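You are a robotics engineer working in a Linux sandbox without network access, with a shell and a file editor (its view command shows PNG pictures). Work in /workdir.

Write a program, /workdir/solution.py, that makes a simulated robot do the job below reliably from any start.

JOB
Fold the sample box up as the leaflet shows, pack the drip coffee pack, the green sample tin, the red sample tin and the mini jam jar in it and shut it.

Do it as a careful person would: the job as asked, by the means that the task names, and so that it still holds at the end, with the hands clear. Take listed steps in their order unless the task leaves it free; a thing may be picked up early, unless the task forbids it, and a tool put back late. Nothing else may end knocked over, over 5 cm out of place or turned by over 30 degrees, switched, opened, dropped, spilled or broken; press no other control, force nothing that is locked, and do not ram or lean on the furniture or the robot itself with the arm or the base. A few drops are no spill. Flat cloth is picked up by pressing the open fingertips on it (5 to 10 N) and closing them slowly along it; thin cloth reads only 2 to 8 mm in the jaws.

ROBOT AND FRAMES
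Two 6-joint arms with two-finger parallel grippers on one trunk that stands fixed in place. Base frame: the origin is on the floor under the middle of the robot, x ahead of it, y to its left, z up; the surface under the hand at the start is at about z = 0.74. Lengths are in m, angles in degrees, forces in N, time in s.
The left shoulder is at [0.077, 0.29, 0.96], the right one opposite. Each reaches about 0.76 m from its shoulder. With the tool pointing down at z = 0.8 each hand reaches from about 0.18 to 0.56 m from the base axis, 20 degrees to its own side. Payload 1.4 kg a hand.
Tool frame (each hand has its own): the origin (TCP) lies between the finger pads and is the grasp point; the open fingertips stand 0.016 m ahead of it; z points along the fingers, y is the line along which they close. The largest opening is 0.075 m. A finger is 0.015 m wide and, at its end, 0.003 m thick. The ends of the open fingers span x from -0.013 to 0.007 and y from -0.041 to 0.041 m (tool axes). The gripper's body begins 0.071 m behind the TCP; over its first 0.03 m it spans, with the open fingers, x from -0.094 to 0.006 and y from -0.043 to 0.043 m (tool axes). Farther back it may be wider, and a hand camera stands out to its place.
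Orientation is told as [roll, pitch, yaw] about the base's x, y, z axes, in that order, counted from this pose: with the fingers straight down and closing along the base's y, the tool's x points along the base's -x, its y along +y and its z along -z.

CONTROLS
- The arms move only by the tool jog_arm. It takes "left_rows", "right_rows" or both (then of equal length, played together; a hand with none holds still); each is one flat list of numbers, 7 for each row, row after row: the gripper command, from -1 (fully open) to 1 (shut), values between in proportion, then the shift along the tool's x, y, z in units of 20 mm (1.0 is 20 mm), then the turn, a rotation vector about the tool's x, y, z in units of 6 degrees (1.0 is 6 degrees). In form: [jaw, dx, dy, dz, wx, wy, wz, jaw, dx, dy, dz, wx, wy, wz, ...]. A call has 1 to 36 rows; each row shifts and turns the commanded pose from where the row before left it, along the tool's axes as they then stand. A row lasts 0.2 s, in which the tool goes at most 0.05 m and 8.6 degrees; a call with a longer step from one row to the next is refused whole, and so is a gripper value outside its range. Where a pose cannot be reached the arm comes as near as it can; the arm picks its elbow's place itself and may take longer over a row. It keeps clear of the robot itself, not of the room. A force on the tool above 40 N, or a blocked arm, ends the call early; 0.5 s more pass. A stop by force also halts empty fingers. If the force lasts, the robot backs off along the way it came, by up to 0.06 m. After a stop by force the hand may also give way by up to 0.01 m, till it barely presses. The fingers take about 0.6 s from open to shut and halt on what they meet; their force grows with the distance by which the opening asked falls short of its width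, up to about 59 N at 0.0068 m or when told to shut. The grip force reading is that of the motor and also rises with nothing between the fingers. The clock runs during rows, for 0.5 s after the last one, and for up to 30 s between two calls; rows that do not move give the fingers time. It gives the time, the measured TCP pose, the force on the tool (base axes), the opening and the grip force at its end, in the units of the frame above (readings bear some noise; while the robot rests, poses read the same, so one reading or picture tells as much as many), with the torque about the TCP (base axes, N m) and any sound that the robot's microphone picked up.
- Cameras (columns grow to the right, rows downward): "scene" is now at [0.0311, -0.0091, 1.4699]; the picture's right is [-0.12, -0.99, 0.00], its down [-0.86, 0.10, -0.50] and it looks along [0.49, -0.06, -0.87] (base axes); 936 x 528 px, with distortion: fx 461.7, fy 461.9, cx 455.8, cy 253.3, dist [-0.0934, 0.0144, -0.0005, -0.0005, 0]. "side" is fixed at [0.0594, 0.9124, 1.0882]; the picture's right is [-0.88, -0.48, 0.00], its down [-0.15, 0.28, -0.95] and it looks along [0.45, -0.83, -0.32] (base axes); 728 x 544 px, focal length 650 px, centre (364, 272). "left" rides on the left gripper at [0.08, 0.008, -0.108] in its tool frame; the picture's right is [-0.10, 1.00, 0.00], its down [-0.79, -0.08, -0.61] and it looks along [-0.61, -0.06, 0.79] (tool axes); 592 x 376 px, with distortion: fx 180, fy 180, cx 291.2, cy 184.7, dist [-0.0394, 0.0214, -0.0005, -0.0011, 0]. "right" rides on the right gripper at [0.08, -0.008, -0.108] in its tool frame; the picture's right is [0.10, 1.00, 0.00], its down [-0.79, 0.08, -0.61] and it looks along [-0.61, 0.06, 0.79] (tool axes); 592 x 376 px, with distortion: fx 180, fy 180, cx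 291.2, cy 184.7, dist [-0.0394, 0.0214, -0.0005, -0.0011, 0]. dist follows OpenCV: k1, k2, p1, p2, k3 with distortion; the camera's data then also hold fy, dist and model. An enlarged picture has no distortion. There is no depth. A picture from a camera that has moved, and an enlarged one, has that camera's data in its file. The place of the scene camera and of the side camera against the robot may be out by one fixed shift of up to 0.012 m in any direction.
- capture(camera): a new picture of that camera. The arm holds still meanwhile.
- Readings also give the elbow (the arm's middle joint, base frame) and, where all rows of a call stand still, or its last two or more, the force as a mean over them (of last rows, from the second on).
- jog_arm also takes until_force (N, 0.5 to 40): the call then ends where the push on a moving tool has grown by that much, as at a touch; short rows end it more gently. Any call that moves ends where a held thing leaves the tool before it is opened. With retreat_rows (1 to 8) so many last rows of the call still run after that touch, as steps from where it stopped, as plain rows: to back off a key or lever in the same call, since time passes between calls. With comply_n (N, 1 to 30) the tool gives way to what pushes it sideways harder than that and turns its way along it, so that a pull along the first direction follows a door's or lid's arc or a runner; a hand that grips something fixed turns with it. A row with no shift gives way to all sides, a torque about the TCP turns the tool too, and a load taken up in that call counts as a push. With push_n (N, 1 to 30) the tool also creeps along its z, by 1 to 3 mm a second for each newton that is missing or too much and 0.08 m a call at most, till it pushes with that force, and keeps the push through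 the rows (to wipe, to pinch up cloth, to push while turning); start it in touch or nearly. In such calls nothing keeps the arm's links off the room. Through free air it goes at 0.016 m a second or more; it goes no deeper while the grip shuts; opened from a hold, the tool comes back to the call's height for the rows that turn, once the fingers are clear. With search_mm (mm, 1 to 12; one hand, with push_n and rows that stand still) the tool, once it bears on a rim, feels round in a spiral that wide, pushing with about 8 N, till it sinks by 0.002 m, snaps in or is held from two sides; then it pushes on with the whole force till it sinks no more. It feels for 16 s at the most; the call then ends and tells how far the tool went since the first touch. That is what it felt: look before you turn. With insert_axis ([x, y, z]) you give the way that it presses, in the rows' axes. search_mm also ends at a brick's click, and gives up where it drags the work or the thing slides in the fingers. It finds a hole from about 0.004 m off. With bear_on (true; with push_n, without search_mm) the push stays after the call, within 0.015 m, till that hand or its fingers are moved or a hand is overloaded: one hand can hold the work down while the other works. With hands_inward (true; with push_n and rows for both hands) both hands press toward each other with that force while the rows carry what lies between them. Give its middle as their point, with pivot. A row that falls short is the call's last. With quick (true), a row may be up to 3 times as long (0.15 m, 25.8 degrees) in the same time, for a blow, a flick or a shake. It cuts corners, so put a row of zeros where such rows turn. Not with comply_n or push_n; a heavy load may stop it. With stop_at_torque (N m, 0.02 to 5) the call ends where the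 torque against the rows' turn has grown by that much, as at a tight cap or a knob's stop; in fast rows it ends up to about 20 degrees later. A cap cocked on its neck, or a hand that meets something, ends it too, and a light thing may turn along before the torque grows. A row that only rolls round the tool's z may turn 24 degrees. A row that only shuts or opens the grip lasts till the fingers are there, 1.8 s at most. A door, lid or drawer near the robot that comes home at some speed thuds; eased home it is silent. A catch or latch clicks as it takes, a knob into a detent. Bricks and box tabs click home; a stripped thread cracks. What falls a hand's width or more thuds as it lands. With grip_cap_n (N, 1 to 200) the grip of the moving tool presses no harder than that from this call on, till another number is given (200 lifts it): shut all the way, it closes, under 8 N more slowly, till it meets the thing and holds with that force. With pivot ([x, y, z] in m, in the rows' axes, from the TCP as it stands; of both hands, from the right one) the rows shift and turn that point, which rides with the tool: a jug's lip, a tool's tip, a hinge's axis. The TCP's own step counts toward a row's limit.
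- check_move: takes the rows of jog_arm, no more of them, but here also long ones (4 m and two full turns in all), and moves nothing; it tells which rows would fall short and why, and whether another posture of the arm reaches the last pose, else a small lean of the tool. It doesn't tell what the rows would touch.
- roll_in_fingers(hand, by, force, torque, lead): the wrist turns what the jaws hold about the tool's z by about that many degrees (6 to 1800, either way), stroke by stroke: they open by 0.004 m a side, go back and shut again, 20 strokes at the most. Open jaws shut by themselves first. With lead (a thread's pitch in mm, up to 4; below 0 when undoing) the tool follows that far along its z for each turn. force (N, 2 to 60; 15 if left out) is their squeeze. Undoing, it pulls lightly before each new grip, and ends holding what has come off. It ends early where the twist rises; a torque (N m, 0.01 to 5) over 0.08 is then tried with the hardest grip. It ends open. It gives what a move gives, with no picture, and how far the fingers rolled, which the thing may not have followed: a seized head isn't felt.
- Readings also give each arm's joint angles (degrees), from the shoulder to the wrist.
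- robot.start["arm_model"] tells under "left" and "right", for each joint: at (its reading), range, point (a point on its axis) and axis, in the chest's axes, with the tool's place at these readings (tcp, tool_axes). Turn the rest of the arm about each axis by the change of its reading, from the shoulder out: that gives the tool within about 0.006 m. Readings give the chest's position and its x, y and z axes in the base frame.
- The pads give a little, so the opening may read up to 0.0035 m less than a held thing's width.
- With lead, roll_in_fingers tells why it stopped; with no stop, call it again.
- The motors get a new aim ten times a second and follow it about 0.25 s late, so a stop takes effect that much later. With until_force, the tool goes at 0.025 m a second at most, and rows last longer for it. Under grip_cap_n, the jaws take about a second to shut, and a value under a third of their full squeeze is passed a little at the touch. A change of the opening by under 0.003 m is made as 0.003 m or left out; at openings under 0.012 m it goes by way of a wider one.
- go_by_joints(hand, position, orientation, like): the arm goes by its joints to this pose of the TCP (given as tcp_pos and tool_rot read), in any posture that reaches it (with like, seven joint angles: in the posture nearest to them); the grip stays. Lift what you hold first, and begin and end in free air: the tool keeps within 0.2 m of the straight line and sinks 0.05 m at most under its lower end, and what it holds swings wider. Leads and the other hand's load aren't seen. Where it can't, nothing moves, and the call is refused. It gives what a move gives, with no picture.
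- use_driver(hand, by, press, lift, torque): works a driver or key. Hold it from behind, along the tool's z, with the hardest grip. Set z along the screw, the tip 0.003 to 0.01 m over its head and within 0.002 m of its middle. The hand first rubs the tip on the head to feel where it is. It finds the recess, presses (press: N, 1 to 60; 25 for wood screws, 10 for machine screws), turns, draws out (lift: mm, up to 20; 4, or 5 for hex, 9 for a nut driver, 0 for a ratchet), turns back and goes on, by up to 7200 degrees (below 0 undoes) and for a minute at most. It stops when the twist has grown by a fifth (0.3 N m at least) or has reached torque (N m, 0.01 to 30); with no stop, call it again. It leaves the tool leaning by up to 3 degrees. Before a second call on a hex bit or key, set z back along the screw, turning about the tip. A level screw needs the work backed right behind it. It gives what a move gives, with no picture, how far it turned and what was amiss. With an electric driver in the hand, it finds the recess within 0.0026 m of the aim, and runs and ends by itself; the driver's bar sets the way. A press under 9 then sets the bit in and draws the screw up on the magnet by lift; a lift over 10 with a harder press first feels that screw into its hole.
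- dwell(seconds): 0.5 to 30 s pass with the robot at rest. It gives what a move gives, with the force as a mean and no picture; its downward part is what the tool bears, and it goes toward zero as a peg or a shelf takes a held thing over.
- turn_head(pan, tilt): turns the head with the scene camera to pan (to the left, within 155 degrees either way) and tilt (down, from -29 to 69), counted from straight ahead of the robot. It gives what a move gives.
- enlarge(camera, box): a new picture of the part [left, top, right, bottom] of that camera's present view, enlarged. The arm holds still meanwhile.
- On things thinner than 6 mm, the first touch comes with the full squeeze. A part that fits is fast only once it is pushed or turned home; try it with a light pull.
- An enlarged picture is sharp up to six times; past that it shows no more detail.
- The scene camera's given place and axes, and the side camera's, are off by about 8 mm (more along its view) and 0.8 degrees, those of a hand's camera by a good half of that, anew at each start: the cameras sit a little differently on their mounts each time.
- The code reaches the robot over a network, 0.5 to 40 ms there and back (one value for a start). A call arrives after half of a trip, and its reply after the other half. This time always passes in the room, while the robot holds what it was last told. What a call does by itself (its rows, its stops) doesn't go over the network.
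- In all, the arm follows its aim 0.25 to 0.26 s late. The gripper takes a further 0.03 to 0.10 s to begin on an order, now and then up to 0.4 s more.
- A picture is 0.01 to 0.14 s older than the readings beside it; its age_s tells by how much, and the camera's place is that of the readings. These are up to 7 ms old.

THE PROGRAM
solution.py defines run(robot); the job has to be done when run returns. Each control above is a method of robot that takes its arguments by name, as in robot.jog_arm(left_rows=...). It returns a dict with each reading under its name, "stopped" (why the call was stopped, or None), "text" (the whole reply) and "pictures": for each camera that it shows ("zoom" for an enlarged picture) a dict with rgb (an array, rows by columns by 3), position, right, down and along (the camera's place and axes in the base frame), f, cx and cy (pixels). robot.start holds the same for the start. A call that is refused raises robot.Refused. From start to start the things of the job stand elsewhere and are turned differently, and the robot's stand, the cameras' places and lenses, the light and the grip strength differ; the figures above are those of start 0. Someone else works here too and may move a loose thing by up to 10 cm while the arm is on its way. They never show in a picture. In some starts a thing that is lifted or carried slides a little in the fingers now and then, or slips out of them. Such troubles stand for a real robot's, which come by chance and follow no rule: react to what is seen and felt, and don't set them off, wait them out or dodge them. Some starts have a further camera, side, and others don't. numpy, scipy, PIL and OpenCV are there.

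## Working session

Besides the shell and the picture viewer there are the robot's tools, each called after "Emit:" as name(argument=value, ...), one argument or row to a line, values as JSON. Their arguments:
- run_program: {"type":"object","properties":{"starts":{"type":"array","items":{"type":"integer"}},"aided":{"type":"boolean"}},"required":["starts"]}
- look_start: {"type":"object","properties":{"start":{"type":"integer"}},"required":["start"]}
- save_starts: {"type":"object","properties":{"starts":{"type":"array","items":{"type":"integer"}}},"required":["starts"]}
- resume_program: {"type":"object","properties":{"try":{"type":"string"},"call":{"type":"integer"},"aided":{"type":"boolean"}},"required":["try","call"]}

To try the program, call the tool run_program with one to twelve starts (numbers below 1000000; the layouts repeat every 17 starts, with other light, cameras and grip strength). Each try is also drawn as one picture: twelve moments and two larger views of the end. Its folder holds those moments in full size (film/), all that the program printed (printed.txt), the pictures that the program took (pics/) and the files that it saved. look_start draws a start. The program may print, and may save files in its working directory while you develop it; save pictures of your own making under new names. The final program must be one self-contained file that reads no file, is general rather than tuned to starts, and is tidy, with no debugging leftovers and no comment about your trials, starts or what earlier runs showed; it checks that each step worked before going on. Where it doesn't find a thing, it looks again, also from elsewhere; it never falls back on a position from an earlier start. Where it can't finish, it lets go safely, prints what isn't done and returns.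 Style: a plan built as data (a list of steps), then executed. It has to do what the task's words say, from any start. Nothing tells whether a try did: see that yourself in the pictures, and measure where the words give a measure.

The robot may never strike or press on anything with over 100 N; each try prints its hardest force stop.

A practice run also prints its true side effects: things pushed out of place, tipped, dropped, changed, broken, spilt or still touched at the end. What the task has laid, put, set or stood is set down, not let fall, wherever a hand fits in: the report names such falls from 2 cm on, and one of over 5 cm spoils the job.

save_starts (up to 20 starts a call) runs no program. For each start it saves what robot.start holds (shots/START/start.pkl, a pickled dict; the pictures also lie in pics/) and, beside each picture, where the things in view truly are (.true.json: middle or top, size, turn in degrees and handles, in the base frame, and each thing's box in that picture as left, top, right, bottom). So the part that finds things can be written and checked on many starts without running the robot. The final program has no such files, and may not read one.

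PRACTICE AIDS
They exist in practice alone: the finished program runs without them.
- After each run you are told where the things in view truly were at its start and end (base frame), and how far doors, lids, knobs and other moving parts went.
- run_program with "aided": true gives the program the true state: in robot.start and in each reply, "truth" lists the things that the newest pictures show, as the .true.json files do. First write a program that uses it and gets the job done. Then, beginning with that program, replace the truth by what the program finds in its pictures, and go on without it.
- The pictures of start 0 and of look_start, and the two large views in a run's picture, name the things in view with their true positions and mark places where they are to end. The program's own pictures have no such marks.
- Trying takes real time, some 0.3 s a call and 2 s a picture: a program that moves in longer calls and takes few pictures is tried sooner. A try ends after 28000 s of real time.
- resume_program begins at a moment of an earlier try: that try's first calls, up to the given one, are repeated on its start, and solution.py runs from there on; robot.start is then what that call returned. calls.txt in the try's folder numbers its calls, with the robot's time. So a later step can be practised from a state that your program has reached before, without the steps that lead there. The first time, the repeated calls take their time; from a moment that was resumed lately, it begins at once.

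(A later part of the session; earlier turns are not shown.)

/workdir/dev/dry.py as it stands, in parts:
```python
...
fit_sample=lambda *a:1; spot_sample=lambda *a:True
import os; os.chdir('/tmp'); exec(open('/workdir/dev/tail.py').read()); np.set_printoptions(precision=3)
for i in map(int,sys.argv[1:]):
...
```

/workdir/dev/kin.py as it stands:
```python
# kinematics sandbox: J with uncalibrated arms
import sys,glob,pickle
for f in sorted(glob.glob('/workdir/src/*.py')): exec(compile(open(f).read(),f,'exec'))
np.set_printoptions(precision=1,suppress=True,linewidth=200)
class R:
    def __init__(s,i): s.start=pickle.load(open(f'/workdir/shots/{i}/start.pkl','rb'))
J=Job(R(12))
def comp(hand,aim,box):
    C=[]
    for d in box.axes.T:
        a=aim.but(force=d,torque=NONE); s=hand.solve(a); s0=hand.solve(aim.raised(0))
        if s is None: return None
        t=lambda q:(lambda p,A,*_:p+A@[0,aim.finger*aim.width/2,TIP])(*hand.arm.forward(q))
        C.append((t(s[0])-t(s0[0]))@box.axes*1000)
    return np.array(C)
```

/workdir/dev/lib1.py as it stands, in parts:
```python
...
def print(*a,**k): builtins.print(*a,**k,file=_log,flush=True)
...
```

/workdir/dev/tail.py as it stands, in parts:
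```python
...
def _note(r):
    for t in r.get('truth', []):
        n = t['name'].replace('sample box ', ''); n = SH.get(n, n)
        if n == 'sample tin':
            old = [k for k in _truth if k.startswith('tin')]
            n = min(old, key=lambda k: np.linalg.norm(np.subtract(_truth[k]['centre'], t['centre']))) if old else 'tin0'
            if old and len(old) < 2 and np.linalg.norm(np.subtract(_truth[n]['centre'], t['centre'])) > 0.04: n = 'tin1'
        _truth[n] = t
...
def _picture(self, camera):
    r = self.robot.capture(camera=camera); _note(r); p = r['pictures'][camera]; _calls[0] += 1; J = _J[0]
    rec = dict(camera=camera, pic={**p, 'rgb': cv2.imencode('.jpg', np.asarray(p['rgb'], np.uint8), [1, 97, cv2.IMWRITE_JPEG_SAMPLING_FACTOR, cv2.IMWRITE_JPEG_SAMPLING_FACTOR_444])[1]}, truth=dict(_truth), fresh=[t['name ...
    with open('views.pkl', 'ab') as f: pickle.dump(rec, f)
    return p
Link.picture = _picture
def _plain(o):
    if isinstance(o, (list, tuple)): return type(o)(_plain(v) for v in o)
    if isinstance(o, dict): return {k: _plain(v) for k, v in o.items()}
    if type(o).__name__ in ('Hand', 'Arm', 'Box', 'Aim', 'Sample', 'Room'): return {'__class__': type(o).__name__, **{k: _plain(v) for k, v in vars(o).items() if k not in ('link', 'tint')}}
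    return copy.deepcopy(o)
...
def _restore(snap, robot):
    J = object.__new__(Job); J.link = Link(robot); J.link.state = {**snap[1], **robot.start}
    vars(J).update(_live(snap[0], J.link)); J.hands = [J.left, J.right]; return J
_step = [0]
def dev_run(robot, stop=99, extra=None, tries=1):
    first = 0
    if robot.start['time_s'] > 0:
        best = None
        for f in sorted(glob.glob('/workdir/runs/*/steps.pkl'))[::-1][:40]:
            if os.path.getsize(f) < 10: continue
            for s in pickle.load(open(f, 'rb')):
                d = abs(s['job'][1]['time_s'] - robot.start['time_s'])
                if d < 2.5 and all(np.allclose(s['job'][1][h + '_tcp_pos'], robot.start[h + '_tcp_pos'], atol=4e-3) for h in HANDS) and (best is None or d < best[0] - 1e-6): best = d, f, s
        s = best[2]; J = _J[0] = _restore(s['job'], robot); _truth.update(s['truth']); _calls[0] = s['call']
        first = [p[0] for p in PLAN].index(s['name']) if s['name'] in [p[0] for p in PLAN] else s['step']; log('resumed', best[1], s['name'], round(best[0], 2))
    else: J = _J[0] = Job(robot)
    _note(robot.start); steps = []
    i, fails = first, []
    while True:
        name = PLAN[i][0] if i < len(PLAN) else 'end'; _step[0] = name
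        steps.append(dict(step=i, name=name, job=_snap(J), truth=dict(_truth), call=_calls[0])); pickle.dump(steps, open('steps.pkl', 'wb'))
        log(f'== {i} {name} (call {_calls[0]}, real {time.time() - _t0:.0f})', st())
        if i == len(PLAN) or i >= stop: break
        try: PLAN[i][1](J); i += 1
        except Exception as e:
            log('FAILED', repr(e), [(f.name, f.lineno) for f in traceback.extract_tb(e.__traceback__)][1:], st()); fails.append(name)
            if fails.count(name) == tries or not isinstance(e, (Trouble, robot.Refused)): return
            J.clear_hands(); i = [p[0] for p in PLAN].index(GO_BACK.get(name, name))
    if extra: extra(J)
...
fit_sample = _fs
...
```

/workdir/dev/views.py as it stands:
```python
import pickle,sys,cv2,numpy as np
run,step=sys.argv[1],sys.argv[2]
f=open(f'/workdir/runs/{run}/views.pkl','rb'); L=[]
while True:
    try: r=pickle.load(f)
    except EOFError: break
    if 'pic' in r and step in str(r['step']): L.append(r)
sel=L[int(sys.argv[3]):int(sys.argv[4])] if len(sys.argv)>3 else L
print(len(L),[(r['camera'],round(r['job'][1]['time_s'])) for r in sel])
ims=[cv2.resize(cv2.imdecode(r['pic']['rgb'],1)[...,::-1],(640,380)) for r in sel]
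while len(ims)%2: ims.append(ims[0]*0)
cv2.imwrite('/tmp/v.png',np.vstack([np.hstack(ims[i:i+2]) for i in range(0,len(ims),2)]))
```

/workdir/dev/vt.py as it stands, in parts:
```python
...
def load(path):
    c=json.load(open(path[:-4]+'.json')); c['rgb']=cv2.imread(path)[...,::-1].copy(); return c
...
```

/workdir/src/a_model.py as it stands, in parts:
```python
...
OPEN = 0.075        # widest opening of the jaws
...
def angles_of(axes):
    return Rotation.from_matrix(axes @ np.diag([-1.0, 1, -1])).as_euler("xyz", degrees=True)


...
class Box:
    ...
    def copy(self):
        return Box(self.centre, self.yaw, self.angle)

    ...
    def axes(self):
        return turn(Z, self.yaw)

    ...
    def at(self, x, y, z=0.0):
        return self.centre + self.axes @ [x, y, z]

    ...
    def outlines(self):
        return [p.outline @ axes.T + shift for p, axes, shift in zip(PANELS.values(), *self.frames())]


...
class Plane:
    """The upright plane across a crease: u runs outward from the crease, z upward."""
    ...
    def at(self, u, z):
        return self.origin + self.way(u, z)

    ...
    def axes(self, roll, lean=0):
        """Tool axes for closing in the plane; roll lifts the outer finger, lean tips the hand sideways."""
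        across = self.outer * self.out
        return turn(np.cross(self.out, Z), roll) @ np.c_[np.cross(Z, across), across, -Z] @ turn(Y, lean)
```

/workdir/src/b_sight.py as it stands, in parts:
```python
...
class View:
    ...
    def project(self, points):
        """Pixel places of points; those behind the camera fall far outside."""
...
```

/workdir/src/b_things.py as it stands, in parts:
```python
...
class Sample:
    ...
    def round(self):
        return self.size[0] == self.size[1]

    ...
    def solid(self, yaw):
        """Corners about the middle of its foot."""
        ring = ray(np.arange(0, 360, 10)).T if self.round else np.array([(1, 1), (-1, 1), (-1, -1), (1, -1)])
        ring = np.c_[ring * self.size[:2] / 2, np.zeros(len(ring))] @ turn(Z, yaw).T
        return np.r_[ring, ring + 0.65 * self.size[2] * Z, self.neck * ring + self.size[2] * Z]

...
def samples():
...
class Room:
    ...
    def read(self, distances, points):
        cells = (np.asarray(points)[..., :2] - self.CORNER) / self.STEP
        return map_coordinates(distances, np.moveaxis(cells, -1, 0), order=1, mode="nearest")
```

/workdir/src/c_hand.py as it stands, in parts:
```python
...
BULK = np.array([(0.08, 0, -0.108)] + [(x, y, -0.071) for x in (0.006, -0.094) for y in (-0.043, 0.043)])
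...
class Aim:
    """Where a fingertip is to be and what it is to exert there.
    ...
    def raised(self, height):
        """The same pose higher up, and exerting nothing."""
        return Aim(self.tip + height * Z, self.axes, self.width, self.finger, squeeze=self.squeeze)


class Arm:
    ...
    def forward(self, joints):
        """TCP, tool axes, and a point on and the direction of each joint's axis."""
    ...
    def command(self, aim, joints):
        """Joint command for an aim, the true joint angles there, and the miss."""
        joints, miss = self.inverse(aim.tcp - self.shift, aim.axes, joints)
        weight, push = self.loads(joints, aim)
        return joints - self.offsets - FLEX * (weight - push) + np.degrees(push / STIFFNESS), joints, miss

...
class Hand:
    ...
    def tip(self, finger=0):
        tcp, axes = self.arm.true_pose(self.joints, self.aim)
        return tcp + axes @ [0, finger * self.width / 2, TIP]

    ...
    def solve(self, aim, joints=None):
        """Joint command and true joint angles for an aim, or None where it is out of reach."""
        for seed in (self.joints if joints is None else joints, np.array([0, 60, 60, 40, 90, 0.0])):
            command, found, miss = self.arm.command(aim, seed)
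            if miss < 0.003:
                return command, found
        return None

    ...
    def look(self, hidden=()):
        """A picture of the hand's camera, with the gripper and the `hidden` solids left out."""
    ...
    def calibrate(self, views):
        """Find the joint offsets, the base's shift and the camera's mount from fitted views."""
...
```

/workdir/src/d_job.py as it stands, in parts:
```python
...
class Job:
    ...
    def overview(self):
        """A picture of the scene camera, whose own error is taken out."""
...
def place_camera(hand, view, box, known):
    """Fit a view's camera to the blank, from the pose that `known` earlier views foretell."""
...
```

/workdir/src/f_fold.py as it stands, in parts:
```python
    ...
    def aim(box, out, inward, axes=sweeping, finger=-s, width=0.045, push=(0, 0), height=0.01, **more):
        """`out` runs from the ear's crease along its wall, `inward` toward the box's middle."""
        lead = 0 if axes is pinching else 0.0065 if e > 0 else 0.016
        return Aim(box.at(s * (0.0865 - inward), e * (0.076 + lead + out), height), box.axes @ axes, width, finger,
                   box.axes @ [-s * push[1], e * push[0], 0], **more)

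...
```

```bash
cd /workdir && sed -n '1381p' runs/140_start19/solution.py; tail -22 runs/140_start19/log.txt | cut -c1-150 | head -14; for s in 24 28; do echo "## $s"; grep -B14 -m1 "cannot be gripped" runs/140_start$s/log.txt | cut -c1-150; done; echo "## 25"; grep -B12 -m1 "cannot be gripped" runs/140_start25/log.txt | cut -c1-150;  echo "## 32"; grep -A32 -m1 "shut the lid" runs/140_start32/log.txt | cut -c1-170
```

```text
    hand.insist(aim.raised(0.008))
25 == 2 calibrate the right arm (call 24, real 34) [0.479 0.123 y-27 t0 ]
47 cal right 7 [ 0.8 -0.3 -0.2 -0.5 -0.2 -1. ] [-10.8 -11.8   0.1] [ 2.7 -2.5 -4.5] [ 0. -0.  0.] [0.4 1.  0.5 0.4 0.3 1.5 0.5]
51   fit [0.9 0.1] 0 err [-15.2  -7.1] 0.6  (0.1s)
51 == 3 find the samples (call 48, real 88) [0.479 0.123 y-27 t0 ]
51 == 4 clear the work place (call 49, real 92) [0.479 0.123 y-27 t0 ]
121 == 5 lay the blank out (call 100, real 160) [0.479 0.123 y-27 t0 ]
123   fit [ 2.6 -3. ] -0 err [-13.5 -10.3] 0.6  (0.1s)
125    !! stopped in row 6 (left hand): force 40 N shift_box
133   fit [15.8 -3.9] -3 err [-15.9  -8.8] 1.4  (0.1s)
141   fit [11.5 -3. ] -0 err [-15.8  -9.7] 1.0  (0.1s)
141 == 6 fold the right wall up (call 120, real 188) [0.435 0.154 y-31 t0 ]
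144   fit FAILED [0.435 0.154 y-31 t0 ]
146   fit [10.6 -7.2] -0 err [ -5.2 -16.9] 0.9 R=9/0 (0.3s)
146 FAILED Trouble('the left hand cannot reach [0.488, 0.103, 0.751]') [('fold', 1431), ('stroke', 1381), ('insist', 821), ('move', 797)] [0.435 0.154
## 24
906   coffee pack 0.70 [ 435.  -283.5] moved [-0.5 -1.5] err [-10.   -8.5] z0.754 t0
906   coffee pack 0.49 [ 422.5 -296. ] moved [ 20.5 -16. ] err [-22.5 -21. ] z0.754 t0
912   coffee pack 0.88 [ 435.5 -282. ] moved [-6.5 -3.5] err [-9.5 -7. ] z0.754 t0
913   coffee pack 0.70 [ 434.  -282.5] moved [-1.5 -0.5] err [-11.   -7.5] z0.754 t0
913   coffee pack 0.50 [ 421.5 -295.5] moved [ 19.5 -15.5] err [-23.5 -20.5] z0.754 t0
918   coffee pack 0.85 [ 435.5 -281. ] moved [-6.5 -2. ] err [-9.5 -6. ] z0.754 t0
920   coffee pack 0.72 [ 434.5 -282.5] moved [-1.  -1.5] err [-10.5  -7.5] z0.754 t0
920   coffee pack 0.50 [ 422. -296.] moved [ 20. -16.] err [-23. -21.] z0.754 t0
925   coffee pack 0.85 [ 434.5 -281.5] moved [-7.5 -2.5] err [-10.5  -6.5] z0.754 t0
926   coffee pack 0.70 [ 434.  -283.5] moved [-0.5 -2. ] err [-11.   -8.5] z0.754 t0
926   coffee pack 0.50 [ 421.5 -296.5] moved [ 22.5 -16.5] err [-23.5 -21.5] z0.754 t0
932   coffee pack 0.88 [ 435.  -281.5] moved [-7.  -2.5] err [-10.   -6.5] z0.754 t0
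933   coffee pack 0.67 [ 434.5 -284. ] moved [-0.5 -2.5] err [-10.5  -9. ] z0.754 t0
933   coffee pack 0.52 [ 421.5 -296.5] moved [ 19.5 -16.5] err [-23.5 -21.5] z0.754 t0
936 FAILED Trouble('the coffee pack cannot be gripped') [('pack', 1754), ('carry', 1293), ('take', 1287)] [0.386 0.068 y-14 t0 L=89 R=90 LFe=90 RFe=90
## 28
822   green tin 1.00 [ 546.1 -341. ] moved [-4. -1.] err [ 39.1 -86. ] z0.755 t0
824   green tin 1.00 [ 546.6 -341.5] moved [ 0.5 -0.5] err [ 39.6 -86.5] z0.755 t0
836   fit [-0.3 -2.6] -0 err [ 2.2 -6.5] 0.1  (0.1s)
848   fit [1.4 4.1] -0 err [ 3.6 -2.5] 0.0  (0.1s)
848 == 21 pack the red tin (call 643, real 1081) [0.378 0.063 y-15 t0 L=89 R=90 LFe=90 RFe=90 LBe=91 RBe=94 F=90 T=80 I=99 Fl=63 LW=87 RW=90]
862   fit [-0.3  1.6] 0 err [ 3.3 -0.9] 0.1  (0.1s)
871   fit [0.5 0. ] -0 err [ 3.8 -0.9] 0.1  (0.1s)
871 == 22 pack the jam jar (call 664, real 1106) [0.378 0.063 y-15 t0 L=89 R=90 LFe=90 RFe=90 LBe=91 RBe=94 F=90 T=80 I=99 Fl=63 LW=87 RW=90]
878    !! row 2 (row 2: the arm would meet the robot's body take
885    !! row 2 (row 2: the arm would meet the robot's body take
892    !! row 2 (row 2: the arm would meet the robot's body take
900    !! row 2 (row 2: the arm would meet the robot's body take
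907    !! row 2 (row 2: the arm would meet the robot's body take
915    !! row 2 (row 2: the arm would meet the robot's body take
918 FAILED Trouble('the jam jar cannot be gripped') [('pack', 1754), ('carry', 1293), ('take', 1287)] [0.378 0.063 y-15 t0 L=89 R=90 LFe=90 RFe=90 LBe
## 25
129   jam jar 0.67 [ 590.5 -130.5] moved [-18. -10.] err [-15.5   4.5] z0.757 t0
129   jam jar 0.40 [ 550.  -132.5] moved [13.  12.5] err [-56.    2.5] z0.757 t0
134   jam jar 0.81 [ 605.  -125.5] moved [-3. -5.] err [-1.   9.5] z0.757 t0
135   jam jar 0.83 [ 612.5 -122.5] moved [7.5 3. ] err [ 6.5 12.5] z0.757 t0
138   jam jar 0.75 [ 603.5 -127. ] moved [-9.  -4.5] err [-2.5  8. ] z0.757 t0
139   jam jar 0.25 [ 613. -126.] moved [9.5 1. ] err [7. 9.] z0.757 t0
145   jam jar 0.54 [ 596.  -127.5] moved [-12.  -7.] err [-10.    7.5] z0.757 t0
145   jam jar 0.45 [ 545. -134.] moved [14. -4.] err [-61.   1.] z0.757 t0
151   jam jar 0.71 [ 595. -129.] moved [-13.   -8.5] err [-11.   6.] z0.757 t0
151   jam jar 0.34 [ 547.5 -135. ] moved [10.5 13. ] err [-58.5   0. ] z0.757 t0
157   jam jar 0.85 [ 605. -125.] moved [-3.  -4.5] err [-1. 10.] z0.757 t0
158   jam jar 0.85 [ 613.5 -122. ] moved [8.5 3. ] err [ 7.5 13. ] z0.757 t0
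158 FAILED Trouble('the jam jar cannot be gripped') [('clear_work_place', 1354), ('carry', 1293), ('take', 1287)] [0.483 0.067 y38 t0 ]
## 32
960 == 23 shut the lid (call 754, real 1212) [0.381 0.067 y-13 t0 L=89 R=90 LFe=90 RFe=90 LBe=87 RBe=95 F=90 T=80 I=99 Fl=62 LW=89 RW=87]
968   fit [-3.8  1.7] -0 err [-11.6  -1.1] -0.3  (0.1s)
968    !! refused go_by_joints it found no way there; nothing moved
972    !! row 16 (row 16: the arm would meet the other arm swing_to
974   fit [ 8.5 -7.9] -0 err [-3.1 -9. ] -0.6  (0.1s)
984    !! refused go_by_joints it found no way there; nothing moved
986   fit [-7.  -1.6] 1 err [-3.  -8.6] -0.6 RW=81/87 (0.1s)
996    !! refused go_by_joints it found no way there; nothing moved
999   fit [-7.8 -1.2] 2 err [-3.8 -8.2] -0.5 RW=80/87 (0.1s)
1000   fit [-8.3  7.2] -0 err [-12.1  -1. ] -0.5 RW=81/87 (0.1s)
1001    !! row 2 (row 2: the arm would meet the other arm hold_down
1008   fit [ 8.4 -3.2] 0 err [-3.7 -4.2] -0.2 B=2/0 Lid=-1/-0 (0.8s)
1032   fit [ -8.1 -23.6] -0 err [-3.7 -1.7] 0.4 B=2/0 Lid=-1/13 (0.9s)
1056   fit [ -9. -24.] -0 err [-4.7 -2.8] 0.1 B=1/0 Lid=-1/10 LBe=87/76 (0.8s)
1081   fit [ -5.5 -20.7] 1 err [-4.2 -2.5] 0.8 B=2/-0 Lid=4/20 LBe=87/75 (0.8s)
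1105   fit [  0.8 -14.4] -0 err [-4.4 -4. ] 0.6 B=2/0 Lid=10/38 LBe=87/75 (0.9s)
1122 FAILED Trouble('the back wall does not come up') [('shut_lid', 1919), ('crease_back_wall', 1841)] [0.357 -0.028 y-14 t0 L=89 R=90 LFe=90 RFe=90 LBe=75 RBe=94 F=90 T=
1130 == 13 lay the lid flat (call 866, real 1399) [0.357 -0.028 y-14 t0 L=89 R=90 LFe=90 RFe=90 LBe=75 RBe=94 F=90 T=80 I=99 Lid=17 Fl=50 LW=89 RW=87]
1138   fit [ -2.2 -10.3] 0 err [-3.7 -2.2] 0.7 B=1/0 Lid=16/17 LBe=87/75 (1.0s)
1156   fit [-0.5  0.9] 0 err [-4.1 -1.3] -0.3 B=1/-0 Lid=5/5 LBe=87/75 (1.0s)
1156 == 14 set the box for packing (call 881, real 1421) [0.357 -0.028 y-13 t0 L=89 R=90 LFe=90 RFe=90 LBe=75 RBe=94 F=90 T=80 I=99 Lid=5 Fl=50 LW=89 RW=87]
1159   fit [-1.7  1.6] -0 err [-5.8  0.3] -0.5 LBe=87/75 (0.6s)
1159 FAILED Trouble('the left hand cannot reach [0.437, -0.048, 0.77]') [('move_box', 1200), ('steer_box', 1169), ('insist', 821), ('move', 797)] [0.357 -0.028 y-13 t0 L=
1168 == 14 set the box for packing (call 889, real 1429) [0.357 -0.028 y-13 t0 L=89 R=90 LFe=90 RFe=90 LBe=75 RBe=94 F=90 T=80 I=99 Lid=5 Fl=50 LW=89 RW=87]
1171   fit [ 3.8 -3.3] -0 err [-2. -3.] -0.7 I=105/99 LBe=86/75 (0.5s)
1171 FAILED Trouble('the left hand cannot reach [0.441, -0.052, 0.77]') [('move_box', 1200), ('steer_box', 1169), ('insist', 821), ('move', 797)] [0.357 -0.028 y-13 t0 L=
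1178    !! row 8 (row 8: joint 4 at its end (1 is at the shoulder) clear_hands
1178    !! row 1 (row 1: joint 4 at its end (1 is at the shoulder) clear_hands
1179 == 14 set the box for packing (call 898, real 1436) [0.357 -0.028 y-13 t0 L=89 R=90 LFe=90 RFe=90 LBe=75 RBe=94 F=90 T=80 I=99 Lid=5 Fl=50 LW=89 RW=87]
1182   fit [ 0.9 -2.1] -0 err [-1.2 -5.1] -0.8 I=106/99 LBe=86/75 (0.5s)
1182 FAILED Trouble('the left hand cannot reach [0.442, -0.054, 0.77]') [('move_box', 1200), ('steer_box', 1169), ('insist', 821), ('move', 797)] [0.357 -0.028 y-13 t0 L=
```

```bash
cd /workdir && sed -n '/^def spot_sample/,$p' src/b_things.py; python3 dev/views.py 140_start24 "pack the coffee" 0 4 && cp /tmp/v.png /tmp/v1.png; python3 - <<'E'
import pickle,cv2,numpy as np
def views(run,step):
    f=open(f'/workdir/runs/{run}/views.pkl','rb'); L=[]
    while True:
        try: r=pickle.load(f)
        except EOFError: break
        if 'pic' in r and step in str(r['step']): L.append(r)
    return L
a=views('140_start24','pack the coffee')[:2]
b=[r for r in views('140_start25','clear the work') if 128<r['job'][1]['time_s']<140 and r['camera']=='right'][:4]
ims=[cv2.imdecode(r['pic']['rgb'],1)[...,::-1] for r in a+b]
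print([i.shape for i in ims])
cv2.imwrite('/tmp/v.png',np.vstack([np.hstack(ims[i:i+2]) for i in range(0,len(ims),2)]))
E
```

```text
def spot_sample(view, sample, room, step=0.003):
    """Find a sample by its colour anywhere on the table; tells whether it is there."""
    grid = table_grid((0.15, 0.75), (-0.55, 0.4), step, TABLE + sample.size[2])
    tinted = view.from_above(sample.tint(*np.moveaxis(view.colour, -1, 0)) * view.free.astype(np.float32), grid)

    def mean(image, size):
        return cv2.blur(image, (int(size / step) | 1,) * 2)

    if sample.name == "jam jar":
        blue = view.from_above(view.colour[..., 2], grid)
        score = np.minimum(mean(blue, 0.024) / (mean(blue, 0.054) + 0.05) - 1, 12 * mean(tinted, 0.054))
    else:
        score = mean(tinted, 0.045) - np.maximum(0, 4 * mean(tinted, 0.16) - 1)
    score *= room.read(room.from_leaflet, view.on_plane(grid)) > 0
    cell = np.unravel_index(cv2.GaussianBlur(score, (0, 0), 1.5).argmax(), score.shape)
    if score[cell] < 0.3:
        return False
    sample.place = np.r_[grid[cell][:2], TABLE]
    return fit_sample(view, sample, 0.026, 90) > 0.7


def fit_sample(view, sample, reach, twirl=9):
    """Fit a sample's outline to the picture within `reach` of its place; returns the share of it that shows."""
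    shade = np.log(view.colour + 0.12)
    measures = [0.6 * shade.mean(-1), shade[..., 0] - shade[..., 2], shade[..., 0] + shade[..., 2] - 2 * shade[..., 1]]

    def contrast(yaw, shifts, blur, full):
        corners = sample.solid(yaw) + sample.place
        order = cv2.convexHull(view.project(corners).astype(np.float32), returnPoints=False)[:, 0]
        loop = corners[np.r_[order, order[0]]]
        run = np.r_[0, np.linalg.norm(np.diff(view.project(loop), axis=0), axis=1).cumsum()]
        points = np.stack([np.interp(np.linspace(0, run[-1], 48, False), run, c) for c in loop.T], 1)
        pixels = view.project(points + shifts[:, None])
        across = blur * unit(np.roll(pixels, 1, 1) - np.roll(pixels, -1, 1))[..., ::-1] * [1, -1]
        change = np.linalg.norm([view.read(m, pixels + across) - view.read(m, pixels - across) for m in measures], axis=0)
        seen = view.read(view.free, pixels + across, 0) * view.read(view.free, pixels - across, 0)
        return (full(change) * seen).sum(1) / np.maximum(seen.sum(1), 30)

    scale = view.focal[0] / np.linalg.norm(sample.place - view.eye)
    for span, step, turns, notch in ((reach, 0.002, twirl, 4.5), (0.002, 0.0005, 3, 1)):
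        offsets = np.arange(-span, span + step / 2, step)
        shifts = np.stack(np.meshgrid(offsets, offsets, [0.0]), -1).reshape(-1, 3)
        yaws = [sample.yaw] if sample.round else sample.yaw + np.arange(-turns, turns + 0.1, notch)
        scores = np.array([contrast(yaw, shifts, max(1.5, step * scale), lambda c: np.tanh(c / 0.4)) for yaw in yaws])
        which, shift = np.unravel_index(scores.argmax(), scores.shape)
        sample.place, sample.yaw = sample.place + shifts[shift], yaws[which]
    return contrast(sample.yaw, NONE[None], max(2, 0.002 * scale), lambda c: c > 0.14)[0]


class Room:
    """What a scene picture tells of the table: how far places lie from its rim and from the leaflet."""
    STEP, CORNER = 0.005, np.array([0.0, -0.7])

    def __init__(self, view):
        grid = table_grid((0.0, 1.0), (-0.7, 0.8), self.STEP)
        bare, light, card = (view.from_above(np.float32(m), grid) for m in (view.bare, view.light, view.card))
        ahead = (grid[..., 0] > 0.45) & (np.abs(grid[..., 1] - 0.15) < 0.45)
        leaflet = self.largest(cv2.morphologyEx(np.uint8((light > 1.3) & (card < 0.5) & ahead), cv2.MORPH_CLOSE, np.ones((2, 2))))
        top = self.largest(cv2.morphologyEx(np.uint8((bare > 0.5) & (light > 0.7)), cv2.MORPH_OPEN, np.ones((5, 5))))
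        self.from_leaflet, self.from_rim = self.distances(1 - leaflet), self.distances(top)

    @staticmethod
    def largest(mask):
        """The filled hull of a mask's largest patch."""
        hull = np.zeros_like(mask)
        for patch in sorted(cv2.findContours(mask, cv2.RETR_EXTERNAL, cv2.CHAIN_APPROX_NONE)[0], key=cv2.contourArea)[-1:]:
            cv2.fillConvexPoly(hull, cv2.convexHull(patch), 1)
        return hull

    def distances(self, mask):
        inside, outside = (cv2.distanceTransform(m, cv2.DIST_L2, 5) for m in (mask, 1 - mask))
        return self.STEP * (np.minimum(inside, 999) - outside)

    def read(self, distances, points):
        cells = (np.asarray(points)[..., :2] - self.CORNER) / self.STEP
        return map_coordinates(distances, np.moveaxis(cells, -1, 0), order=1, mode="nearest")
54 [('right', 897), ('right', 899), ('scene', 902), ('right', 905)]
[(376, 592, 3), (376, 592, 3), (376, 592, 3), (376, 592, 3), (376, 592, 3), (376, 592, 3)]
```

View /tmp/v.png

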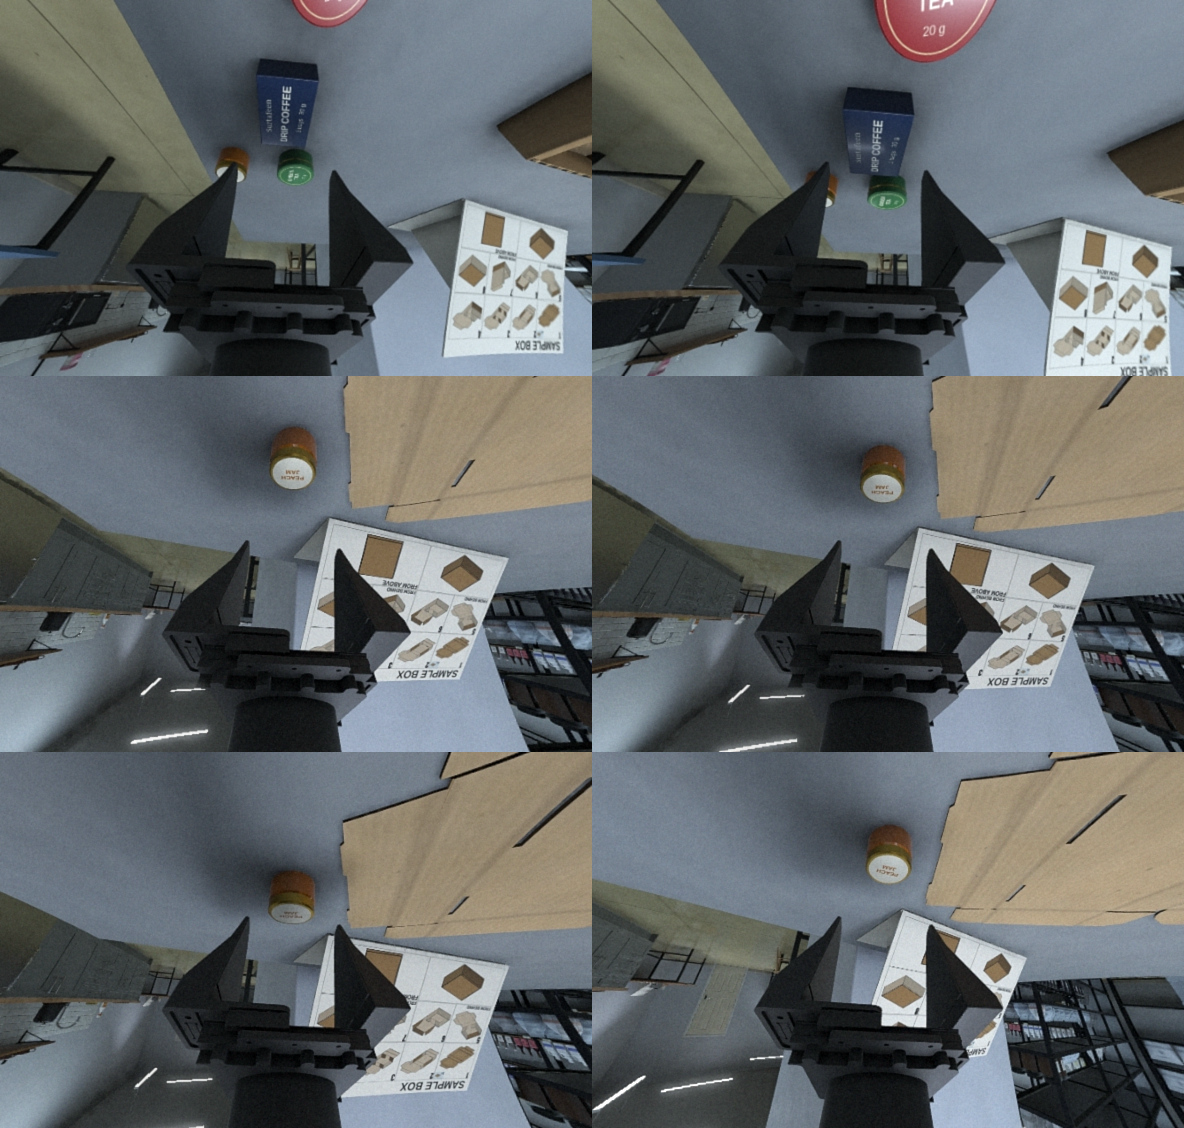

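```bash
cd /workdir && cat > dev/replay.py <<'E'
# offline access to recorded views
exec(open('/workdir/dev/kin.py').read())
_s=open('/workdir/dev/tail.py').read()
import copy
exec(_s[_s.index('def _plain'):_s.index('_step = [0]')])
def recs(run,step=''):
    f=open(f'/workdir/runs/{run}/views.pkl','rb'); L=[]
    while True:
        try: r=pickle.load(f)
        except EOFError: break
        if step in str(r['step']): L.append(r)
    return L
class RR:
    def __init__(s,r,start): s.r=r; s.start=start
    def capture(s,camera): return {'pictures':{camera:{**s.r['pic'],'rgb':cv2.imdecode(s.r['pic']['rgb'],1)}}}
def job_of(r):
    return _restore(r['job'],RR(r,{}))
def view_of(r):
    J=job_of(r)
    return J,(J.overview() if r['camera']=='scene' else J.look(getattr(J,r['camera'])))
def rgb(r): return cv2.imdecode(r['pic']['rgb'],1)[...,::-1].copy()
def sheet(ims,n=3,name='/tmp/v.png'):
    ims=list(ims)
    while len(ims)%n: ims.append(ims[0]*0)
    cv2.imwrite(name,np.vstack([np.hstack(ims[i:i+n]) for i in range(0,len(ims),n)]))
E
cat > /tmp/t2.py <<'E'
exec(open('/workdir/dev/replay.py').read())
a=[(r,0) for r in recs('140_start24','pack the coffee') if 'pic' in r][:2]
b=[(r,3) for r in recs('140_start25','clear the work') if 'pic' in r and 128<r['job'][1]['time_s']<140 and r['camera']=='right'][:4]
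ims=[]
for r,k in a+b:
    J,v=view_of(r); s=J.samples[k]; p0=s.place.copy(); c=fit_sample(v,s,0.024)
    im=cv2.resize(rgb(r),None,fx=3,fy=3,interpolation=cv2.INTER_CUBIC)
    hull=cv2.convexHull((v.project(s.solid(s.yaw)+s.place)*3+1).astype(np.int32)); cv2.polylines(im,[hull],True,(0,255,0),1)
    m=(v.project(s.place[None]+0.015*Z)[0]*3).astype(int); im=np.pad(im,((200,200),(200,200),(0,0)))[m[1]:m[1]+400,m[0]:m[0]+400]; ims.append(im)
    print(c,s.place*1000,p0*1000,J.right.arm.offsets,J.right.joints, J.right.tip()*1000, J.right.aim.tip*1000)
sheet(ims)
E
python3 /tmp/t2.py
```

```text
0.8958333333333334 [ 436.1 -282.   740. ] [ 440.1 -280.   740. ] [-0.8 -0.3  0.4  1.7 -1.7  3.4] [  5.4  21.2 111.5  24.6  93.3   1.2] [ 443.4 -279.7  824.5] [ 442.8 -280.   821. ]
0.627906976744186 [ 433.6 -283.   740. ] [ 436.1 -282.   740. ] [-0.8 -0.3  0.4  1.7 -1.7  3.4] [  5.4  25.2 116.1  16.1  93.3   1. ] [ 439.  -280.2  785.7] [ 438.8 -282.   783. ]
0.6666666666666666 [ 590.5 -130.5  740. ] [ 608.5 -120.5  740. ] [ 0.6 -0.2 -1.2 -5.3  0.5 -1.2] [16.6 65.  39.9 50.2 90.5  3. ] [ 615.2 -118.3  824.5] [ 612.4 -119.5  821. ]
0.8125 [ 605.  -125.5  740. ] [ 608.  -120.5  740. ] [ 0.6 -0.2 -1.2 -5.3  0.5 -1.2] [16.7 63.8 41.6 49.3 90.5  3. ] [ 614.2 -117.5  828. ] [ 611.9 -119.5  821. ]
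0.8333333333333334 [ 612.5 -122.5  740. ] [ 605.  -125.5  740. ] [ 0.6 -0.2 -1.2 -5.3  0.5 -1.2] [16.4 63.2 52.1 39.9 90.5  3. ] [ 607.7 -122.8  786.4] [ 608.9 -124.5  783. ]
0.7291666666666666 [ 604. -127.  740.] [ 612.5 -122.5  740. ] [ 0.6 -0.2 -1.2 -5.3  0.5 -1.2] [ 15.1  67.9  35.4  53.   82.5 -11.3] [ 616.6 -119.3  818.1] [ 616.  -120.5  821. ]
```

View /tmp/v.png

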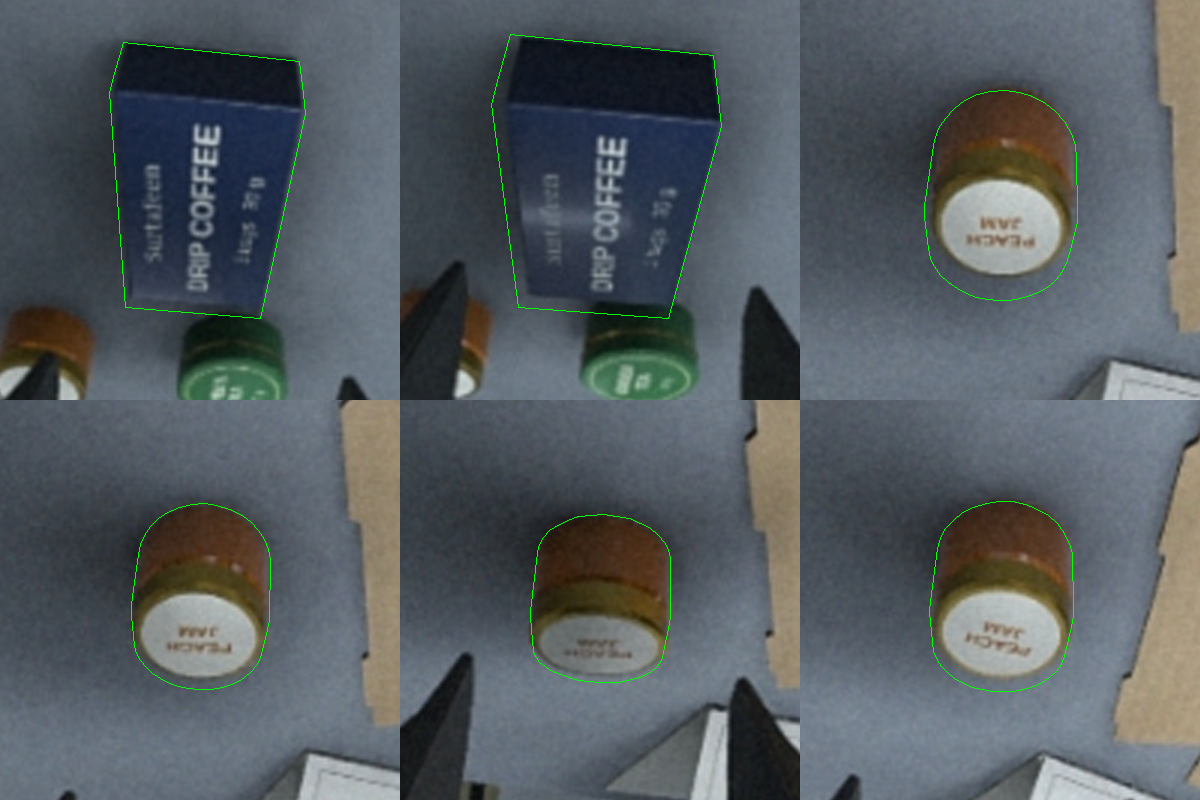

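```bash
cd /workdir && cat > /tmp/t3.py <<'E'
exec(open('/workdir/dev/replay.py').read())
np.set_printoptions(precision=3,suppress=True,linewidth=200)
r=[r for r in recs('140_start28','pack the jam') if 'pic' in r and r['camera']=='right'][1]
J=job_of(r); h=J.right; a=h.aim.raised(-0.032)
print(angles_of(a.axes),a.tip,h.arm.shift,h.arm.offsets)
so=h.solve(a); tcp,A,P,_=h.arm.forward(so[0]); print(so[0],'\n',tcp+BULK@A.T,'\n',P, '\n',a.tcp+BULK@a.axes.T)
# all near-deck grasps that went through
import glob,os
for d in sorted(glob.glob('runs/140_*')):
    for r in recs(os.path.basename(d)):
        if 'pic' in r and r['camera']=='right' and ('pack the' in r['step'] or 'clear' in r['step']):
            J=job_of(r); h=J.right
            if abs(h.aim.tip[2]-0.783)<0.002 and h.aim.width>0.07:
                a=h.aim.raised(-0.032); so=h.solve(a); tcp,A,P,_=h.arm.forward(so[0]); B=tcp+BULK@A.T
                if B[:,0].min()<0.225: print(d[5:],r['step'][:12],angles_of(a.axes).round(),a.tip[:2],B[B[:,0].argmin()],B[:,0].argmin())
E
python3 /tmp/t3.py | uniq | cut -c1-150 | awk 'NR<20 || !seen[$1 $2 $3 $4]++'
```

```text
[  0. -20.  30.] [ 0.291 -0.25   0.751] [ 0.007  0.001 -0.   ] [-0.432 -0.622  0.565  0.191 -0.068 -3.922]
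[ 11.058   7.541 154.216  -1.46   83.527 -14.362] 
 [[ 0.183 -0.3    0.84 ]
 [ 0.276 -0.301  0.83 ]
 [ 0.237 -0.225  0.832]
 [ 0.36  -0.26   0.866]
 [ 0.321 -0.183  0.867]] 
 [[ 0.06  -0.3    0.919]
 [ 0.08  -0.296  0.96 ]
 [ 0.114 -0.289  1.222]
 [ 0.245 -0.264  1.008]
 [ 0.306 -0.252  0.951]
 [ 0.28  -0.253  0.905]] 
 [[ 0.19  -0.308  0.84 ]
 [ 0.282 -0.305  0.831]
 [ 0.239 -0.23   0.831]
 [ 0.364 -0.258  0.865]
 [ 0.321 -0.183  0.865]]
140_start23 clear the wo [ 0.  0. 30.] [ 0.262 -0.033] [ 0.18  -0.059  0.864] 0
140_start23 pack the cof [ -0. -10.   1.] [ 0.322 -0.279] [ 0.223 -0.277  0.851] 0
140_start25 clear the wo [ 0.  0. 20.] [ 0.277 -0.008] [ 0.215 -0.052  0.886] 0
140_start27 pack the jam [  0. -20.  45.] [ 0.291 -0.338] [ 0.202 -0.417  0.837] 0
140_start28 clear the wo [ 0.  0. 30.] [ 0.29  -0.152] [ 0.211 -0.183  0.874] 0
140_start28 pack the jam [  0. -20.  30.] [ 0.291 -0.25 ] [ 0.183 -0.3    0.84 ] 0
140_start30 pack the jam [  0. -20.  30.] [ 0.285 -0.253] [ 0.183 -0.303  0.836] 0
140_start31 clear the wo [ 0.  0. 30.] [0.295 0.005] [ 0.224 -0.038  0.877] 0
140_start31 pack the jam [  0. -20.  30.] [ 0.29  -0.249] [ 0.189 -0.311  0.839] 0
```

```bash
cd /workdir && cat > /tmp/t4.py <<'E'
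exec(open('/workdir/dev/replay.py').read())
np.set_printoptions(precision=3,suppress=True,linewidth=200)
L=[r for r in recs('140_start19','right wall') if 'pic' in r]
r=L[-1]; J=job_of(r); h=J.left
print(h.arm.shift,h.arm.offsets,h.joints,J.box.centre,J.box.yaw,J.station.centre)
p=Plane(J.box,'right wall')
for u in (0,-0.02):
  for roll in (0,-2.3):
    a=Aim(p.at(u,0.0095),p.axes(roll,0),OPEN,-p.outer)
    print(u,roll,h.arm.command(a,h.joints)[1:],a.tcp)
ims=[cv2.resize(rgb(r),(592,376)) for r in L[:4]]; sheet(ims,2)
E
python3 /tmp/t4.py; head -3 runs/140_start19/log.txt | cut -c1-200
```

```text
[-0.052 -0.01   0.001] [-1.252 -1.289  0.442 -8.127 -0.628  3.716] [ 27.5  62.5  40.   85.5  90.8 -97.7] [0.426 0.141 0.741] -29.946022791771952 [0.41  0.15  0.741]
0 0 (array([ 26.268,  90.816,   2.   ,  86.831,  90.005, -93.737]), np.float64(0.028889241541519783)) [0.533 0.079 0.767]
0 -2.3 (array([ 26.316,  91.071,   2.   ,  88.   ,  90.155, -93.709]), np.float64(0.03644111981991446)) [0.534 0.079 0.765]
-0.02 0 (array([ 26.132,  92.571,   2.   ,  88.   ,  90.004, -93.857]), np.float64(0.007549457981696323)) [0.516 0.089 0.767]
-0.02 -2.3 (array([ 26.183,  90.907,   2.   ,  88.   ,  90.156, -93.798]), np.float64(0.017960881670259)) [0.516 0.089 0.765]
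0 == 0 find the flat box (call 0, real 0) [0.479 0.123 y-27 t0 ]
4 == 1 calibrate the left arm (call 4, real 5) [0.479 0.123 y-27 t0 ]
25   fit [0.9 0.1] -0 err [-15.2  -7.1] 0.6  (0.0s)
```

View /tmp/v.png

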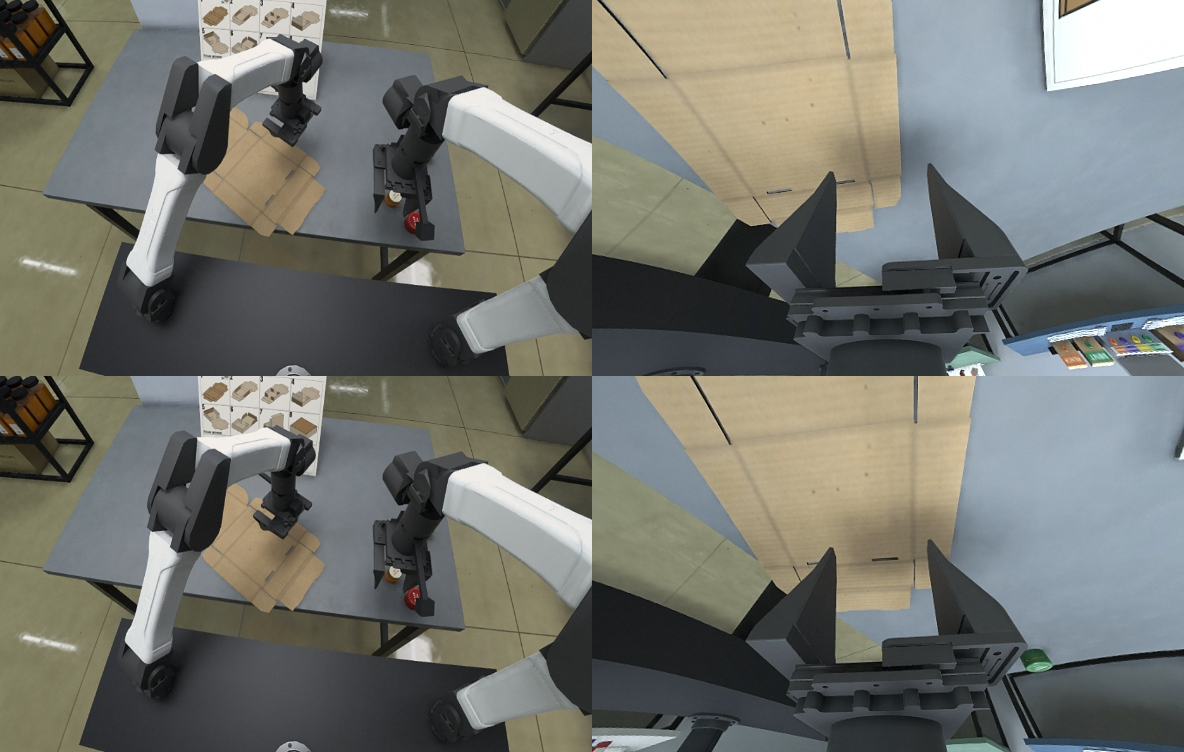

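```bash
cd /workdir && cat > /tmp/t5.py <<'E'
exec(open('/workdir/dev/replay.py').read())
import glob,os
for d in sorted(glob.glob('runs/140_*')):
    st=pickle.load(open(d+'/steps.pkl','rb'))[3]; J=_restore(st['job'],RR(None,{}))
    e=(J.box.centre-st['truth']['sample box']['centre'])[:2]*1000
    print(d[9:],e,round(J.box.yaw-st['truth']['sample box']['yaw'],1),'L',J.left.arm.shift*1000,J.left.arm.offsets,J.left.mount[:3]*1000,'R',J.right.arm.shift*1000,J.right.arm.offsets,J.right.mount[:3]*1000)
L=[r for r in recs('140_start19','calibrate the left') if 'pic' in r and r['camera']=='left']
J=job_of(L[0]); hand=J.left; seen=[]; good=[]
for r in L:
    Jr=job_of(r); hand.link=Jr.link; hand.aim=Jr.left.aim
    seen.append(hand.look())
    good=[v for v in seen if place_camera(hand,v,J.box,len(good))]
    e=hand.calibrate(good); print([seen.index(v) for v in good],e*1000,hand.arm.shift*1000,hand.arm.offsets)
ims=[]
for r,v in zip(L,seen):
    im=rgb(r)
    for o in J.box.outlines(): cv2.polylines(im,[v.project(o).astype(np.int32)],True,(0,255,0),1)
    ims.append(cv2.resize(im,None,fx=.66,fy=.66))
sheet(ims)
E
python3 /tmp/t5.py | cut -c1-200
```

```text
start17 [-4.9 -1.6] -0.8 L [9.1 5.1 3.4] [ 0.5 -1.1  1.7  0.6 -1.  -0.4] [2.1 5.9 9.5] R [-15.2   0.8   1.3] [ 0.1 -0.4  0.  -1.6  1.7  2.6] [-0.1  0.7 -0.3]
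start19 [-16.1  -7.3] 0.6 L [-52.  -10.5   0.6] [-1.3 -1.3  0.4 -8.1 -0.6  3.7] [1.5 1.9 3.6] R [-10.8 -11.8   0.1] [ 0.8 -0.3 -0.2 -0.5 -0.2 -1. ] [ 2.7 -2.5 -4.5]
start23 [ 2.1 -6.8] -1.3 L [24.3 -1.1 -1.4] [ 1.1 -1.2  1.2  3.4  0.6  1. ] [ 6.5  1.6 -6.9] R [16.4  0.7 -1.5] [-1.5 -1.3  1.   4.6 -1.2 -0.2] [3.6 4.7 2.2]
start24 [-2.9 -6.8] -0.4 L [ 6.5 -7.  -1.1] [ 0.3 -1.4  1.   0.8 -0.1 -2.5] [-3.7 -0.7  0.3] R [ 2.9 -8.7 -2. ] [-0.8 -0.3  0.4  1.7 -1.7  3.4] [0.8 5.5 4.5]
start25 [ 3.2 11.8] 0.2 L [18.  10.9  0.4] [-0.6 -0.6  0.9  2.8 -1.2 -0.9] [0.9 0.7 3.9] R [-22.3   5.   -1.1] [ 0.6 -0.2 -1.2 -5.3  0.5 -1.2] [ 5.8 -0.8 -2.4]
start26 [-1.   7.3] -0.1 L [6.1 8.6 0.4] [ 0.1 -0.7  0.5  0.6 -0.5 -1.2] [-2.2  0.3 -2.1] R [12.   7.7  0. ] [ 0.3 -0.6  0.5  3.   0.7  1.5] [-8.3 -0.6  7.1]
start27 [ 3.9 -4.9] 0.5 L [ 0.3 -8.1 -1.2] [ 0.  -0.8  0.1 -1.1  1.6  0.6] [ 0.3 -3.3  0.1] R [11.2 -0.7  1.6] [ 0.2 -0.6  1.1  0.3  1.4 -2. ] [-6.   0.4  8.6]
start28 [ 4.6 -4.6] -0.6 L [ 7.9 -4.1  1.5] [ 0.3 -0.5  0.6 -0.6  0.3 -1.8] [-0.9  1.1  1.7] R [ 7.4  1.1 -0.2] [-0.4 -0.6  0.6  0.2 -0.1 -3.9] [-4.5  2.8  3.4]
start30 [-0.4 -3. ] 0.0 L [16.3  0.6 -1.1] [ 0.9 -1.5  1.3  2.2  1.2  3.3] [ 6.3 -0.8  7.7] R [15.4  2.6  0.4] [-0.4 -0.4  1.   3.5  0.5 -3.4] [2.3 2.5 1.1]
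start31 [10.  -3.9] -0.5 L [ 9.1 -4.5  0. ] [ 1.  -1.3  1.3 -1.6  2.7  0.2] [-3.1 -1.  -5. ] R [ 5.5  0.6 -0.2] [ 0.2 -1.2  1.  -1.   2.2  2.7] [ 1.6 -0.3 -2.6]
start32 [-4.8 -4.9] -0.2 L [-21.8  -2.5  -0.7] [-0.  -2.1  1.2 -4.9  1.   6.6] [-4.9 -3.6  2.9] R [-20.1  -4.7   4.7] [ 0.  -0.7  0.6 -4.2  0.5  0.5] [-2.8  0.4  3.7]
start33 [-13.7   1.3] 0.6 L [-18.   -1.5   1.3] [-0.3 -1.3  1.4 -3.1  0.6 -1.9] [-8.9 -2.5  4.4] R [-12.7  -1.5   3.4] [ 0.4 -0.6  1.  -1.9  0.8  3. ] [ 1.6 -2.3  4.6]
[0] [0.1] [-47.3  -1.7  -1.6] [-0.3 -1.1  0.2 -7.8 -0.4  4.7]
[0, 1] [0.3 0.3] [-52.  -10.5  -1.2] [-1.6 -1.2 -0.4 -7.3 -0.7  3.4]
[0, 1, 2] [0.8 0.2 1.1] [-53.3 -10.2   0.5] [-1.4 -1.1  0.  -7.8 -0.5  3.6]
[0, 1, 2, 3] [0.9 0.3 1.  0.9] [-53.3  -9.8   0.8] [-1.3 -0.9 -0.2 -7.8 -0.7  3.6]
[0, 1, 2, 3, 4] [0.9 0.5 1.1 1.  0.3] [-52.9  -9.5   0.7] [-1.3 -1.1  0.1 -8.1 -0.8  3.7]
[0, 1, 2, 3, 4, 5] [0.6 1.  1.4 2.1 0.5 1.5] [-51.2 -11.2   0.6] [-1.3 -1.5  0.7 -8.2 -0.7  3.7]
```

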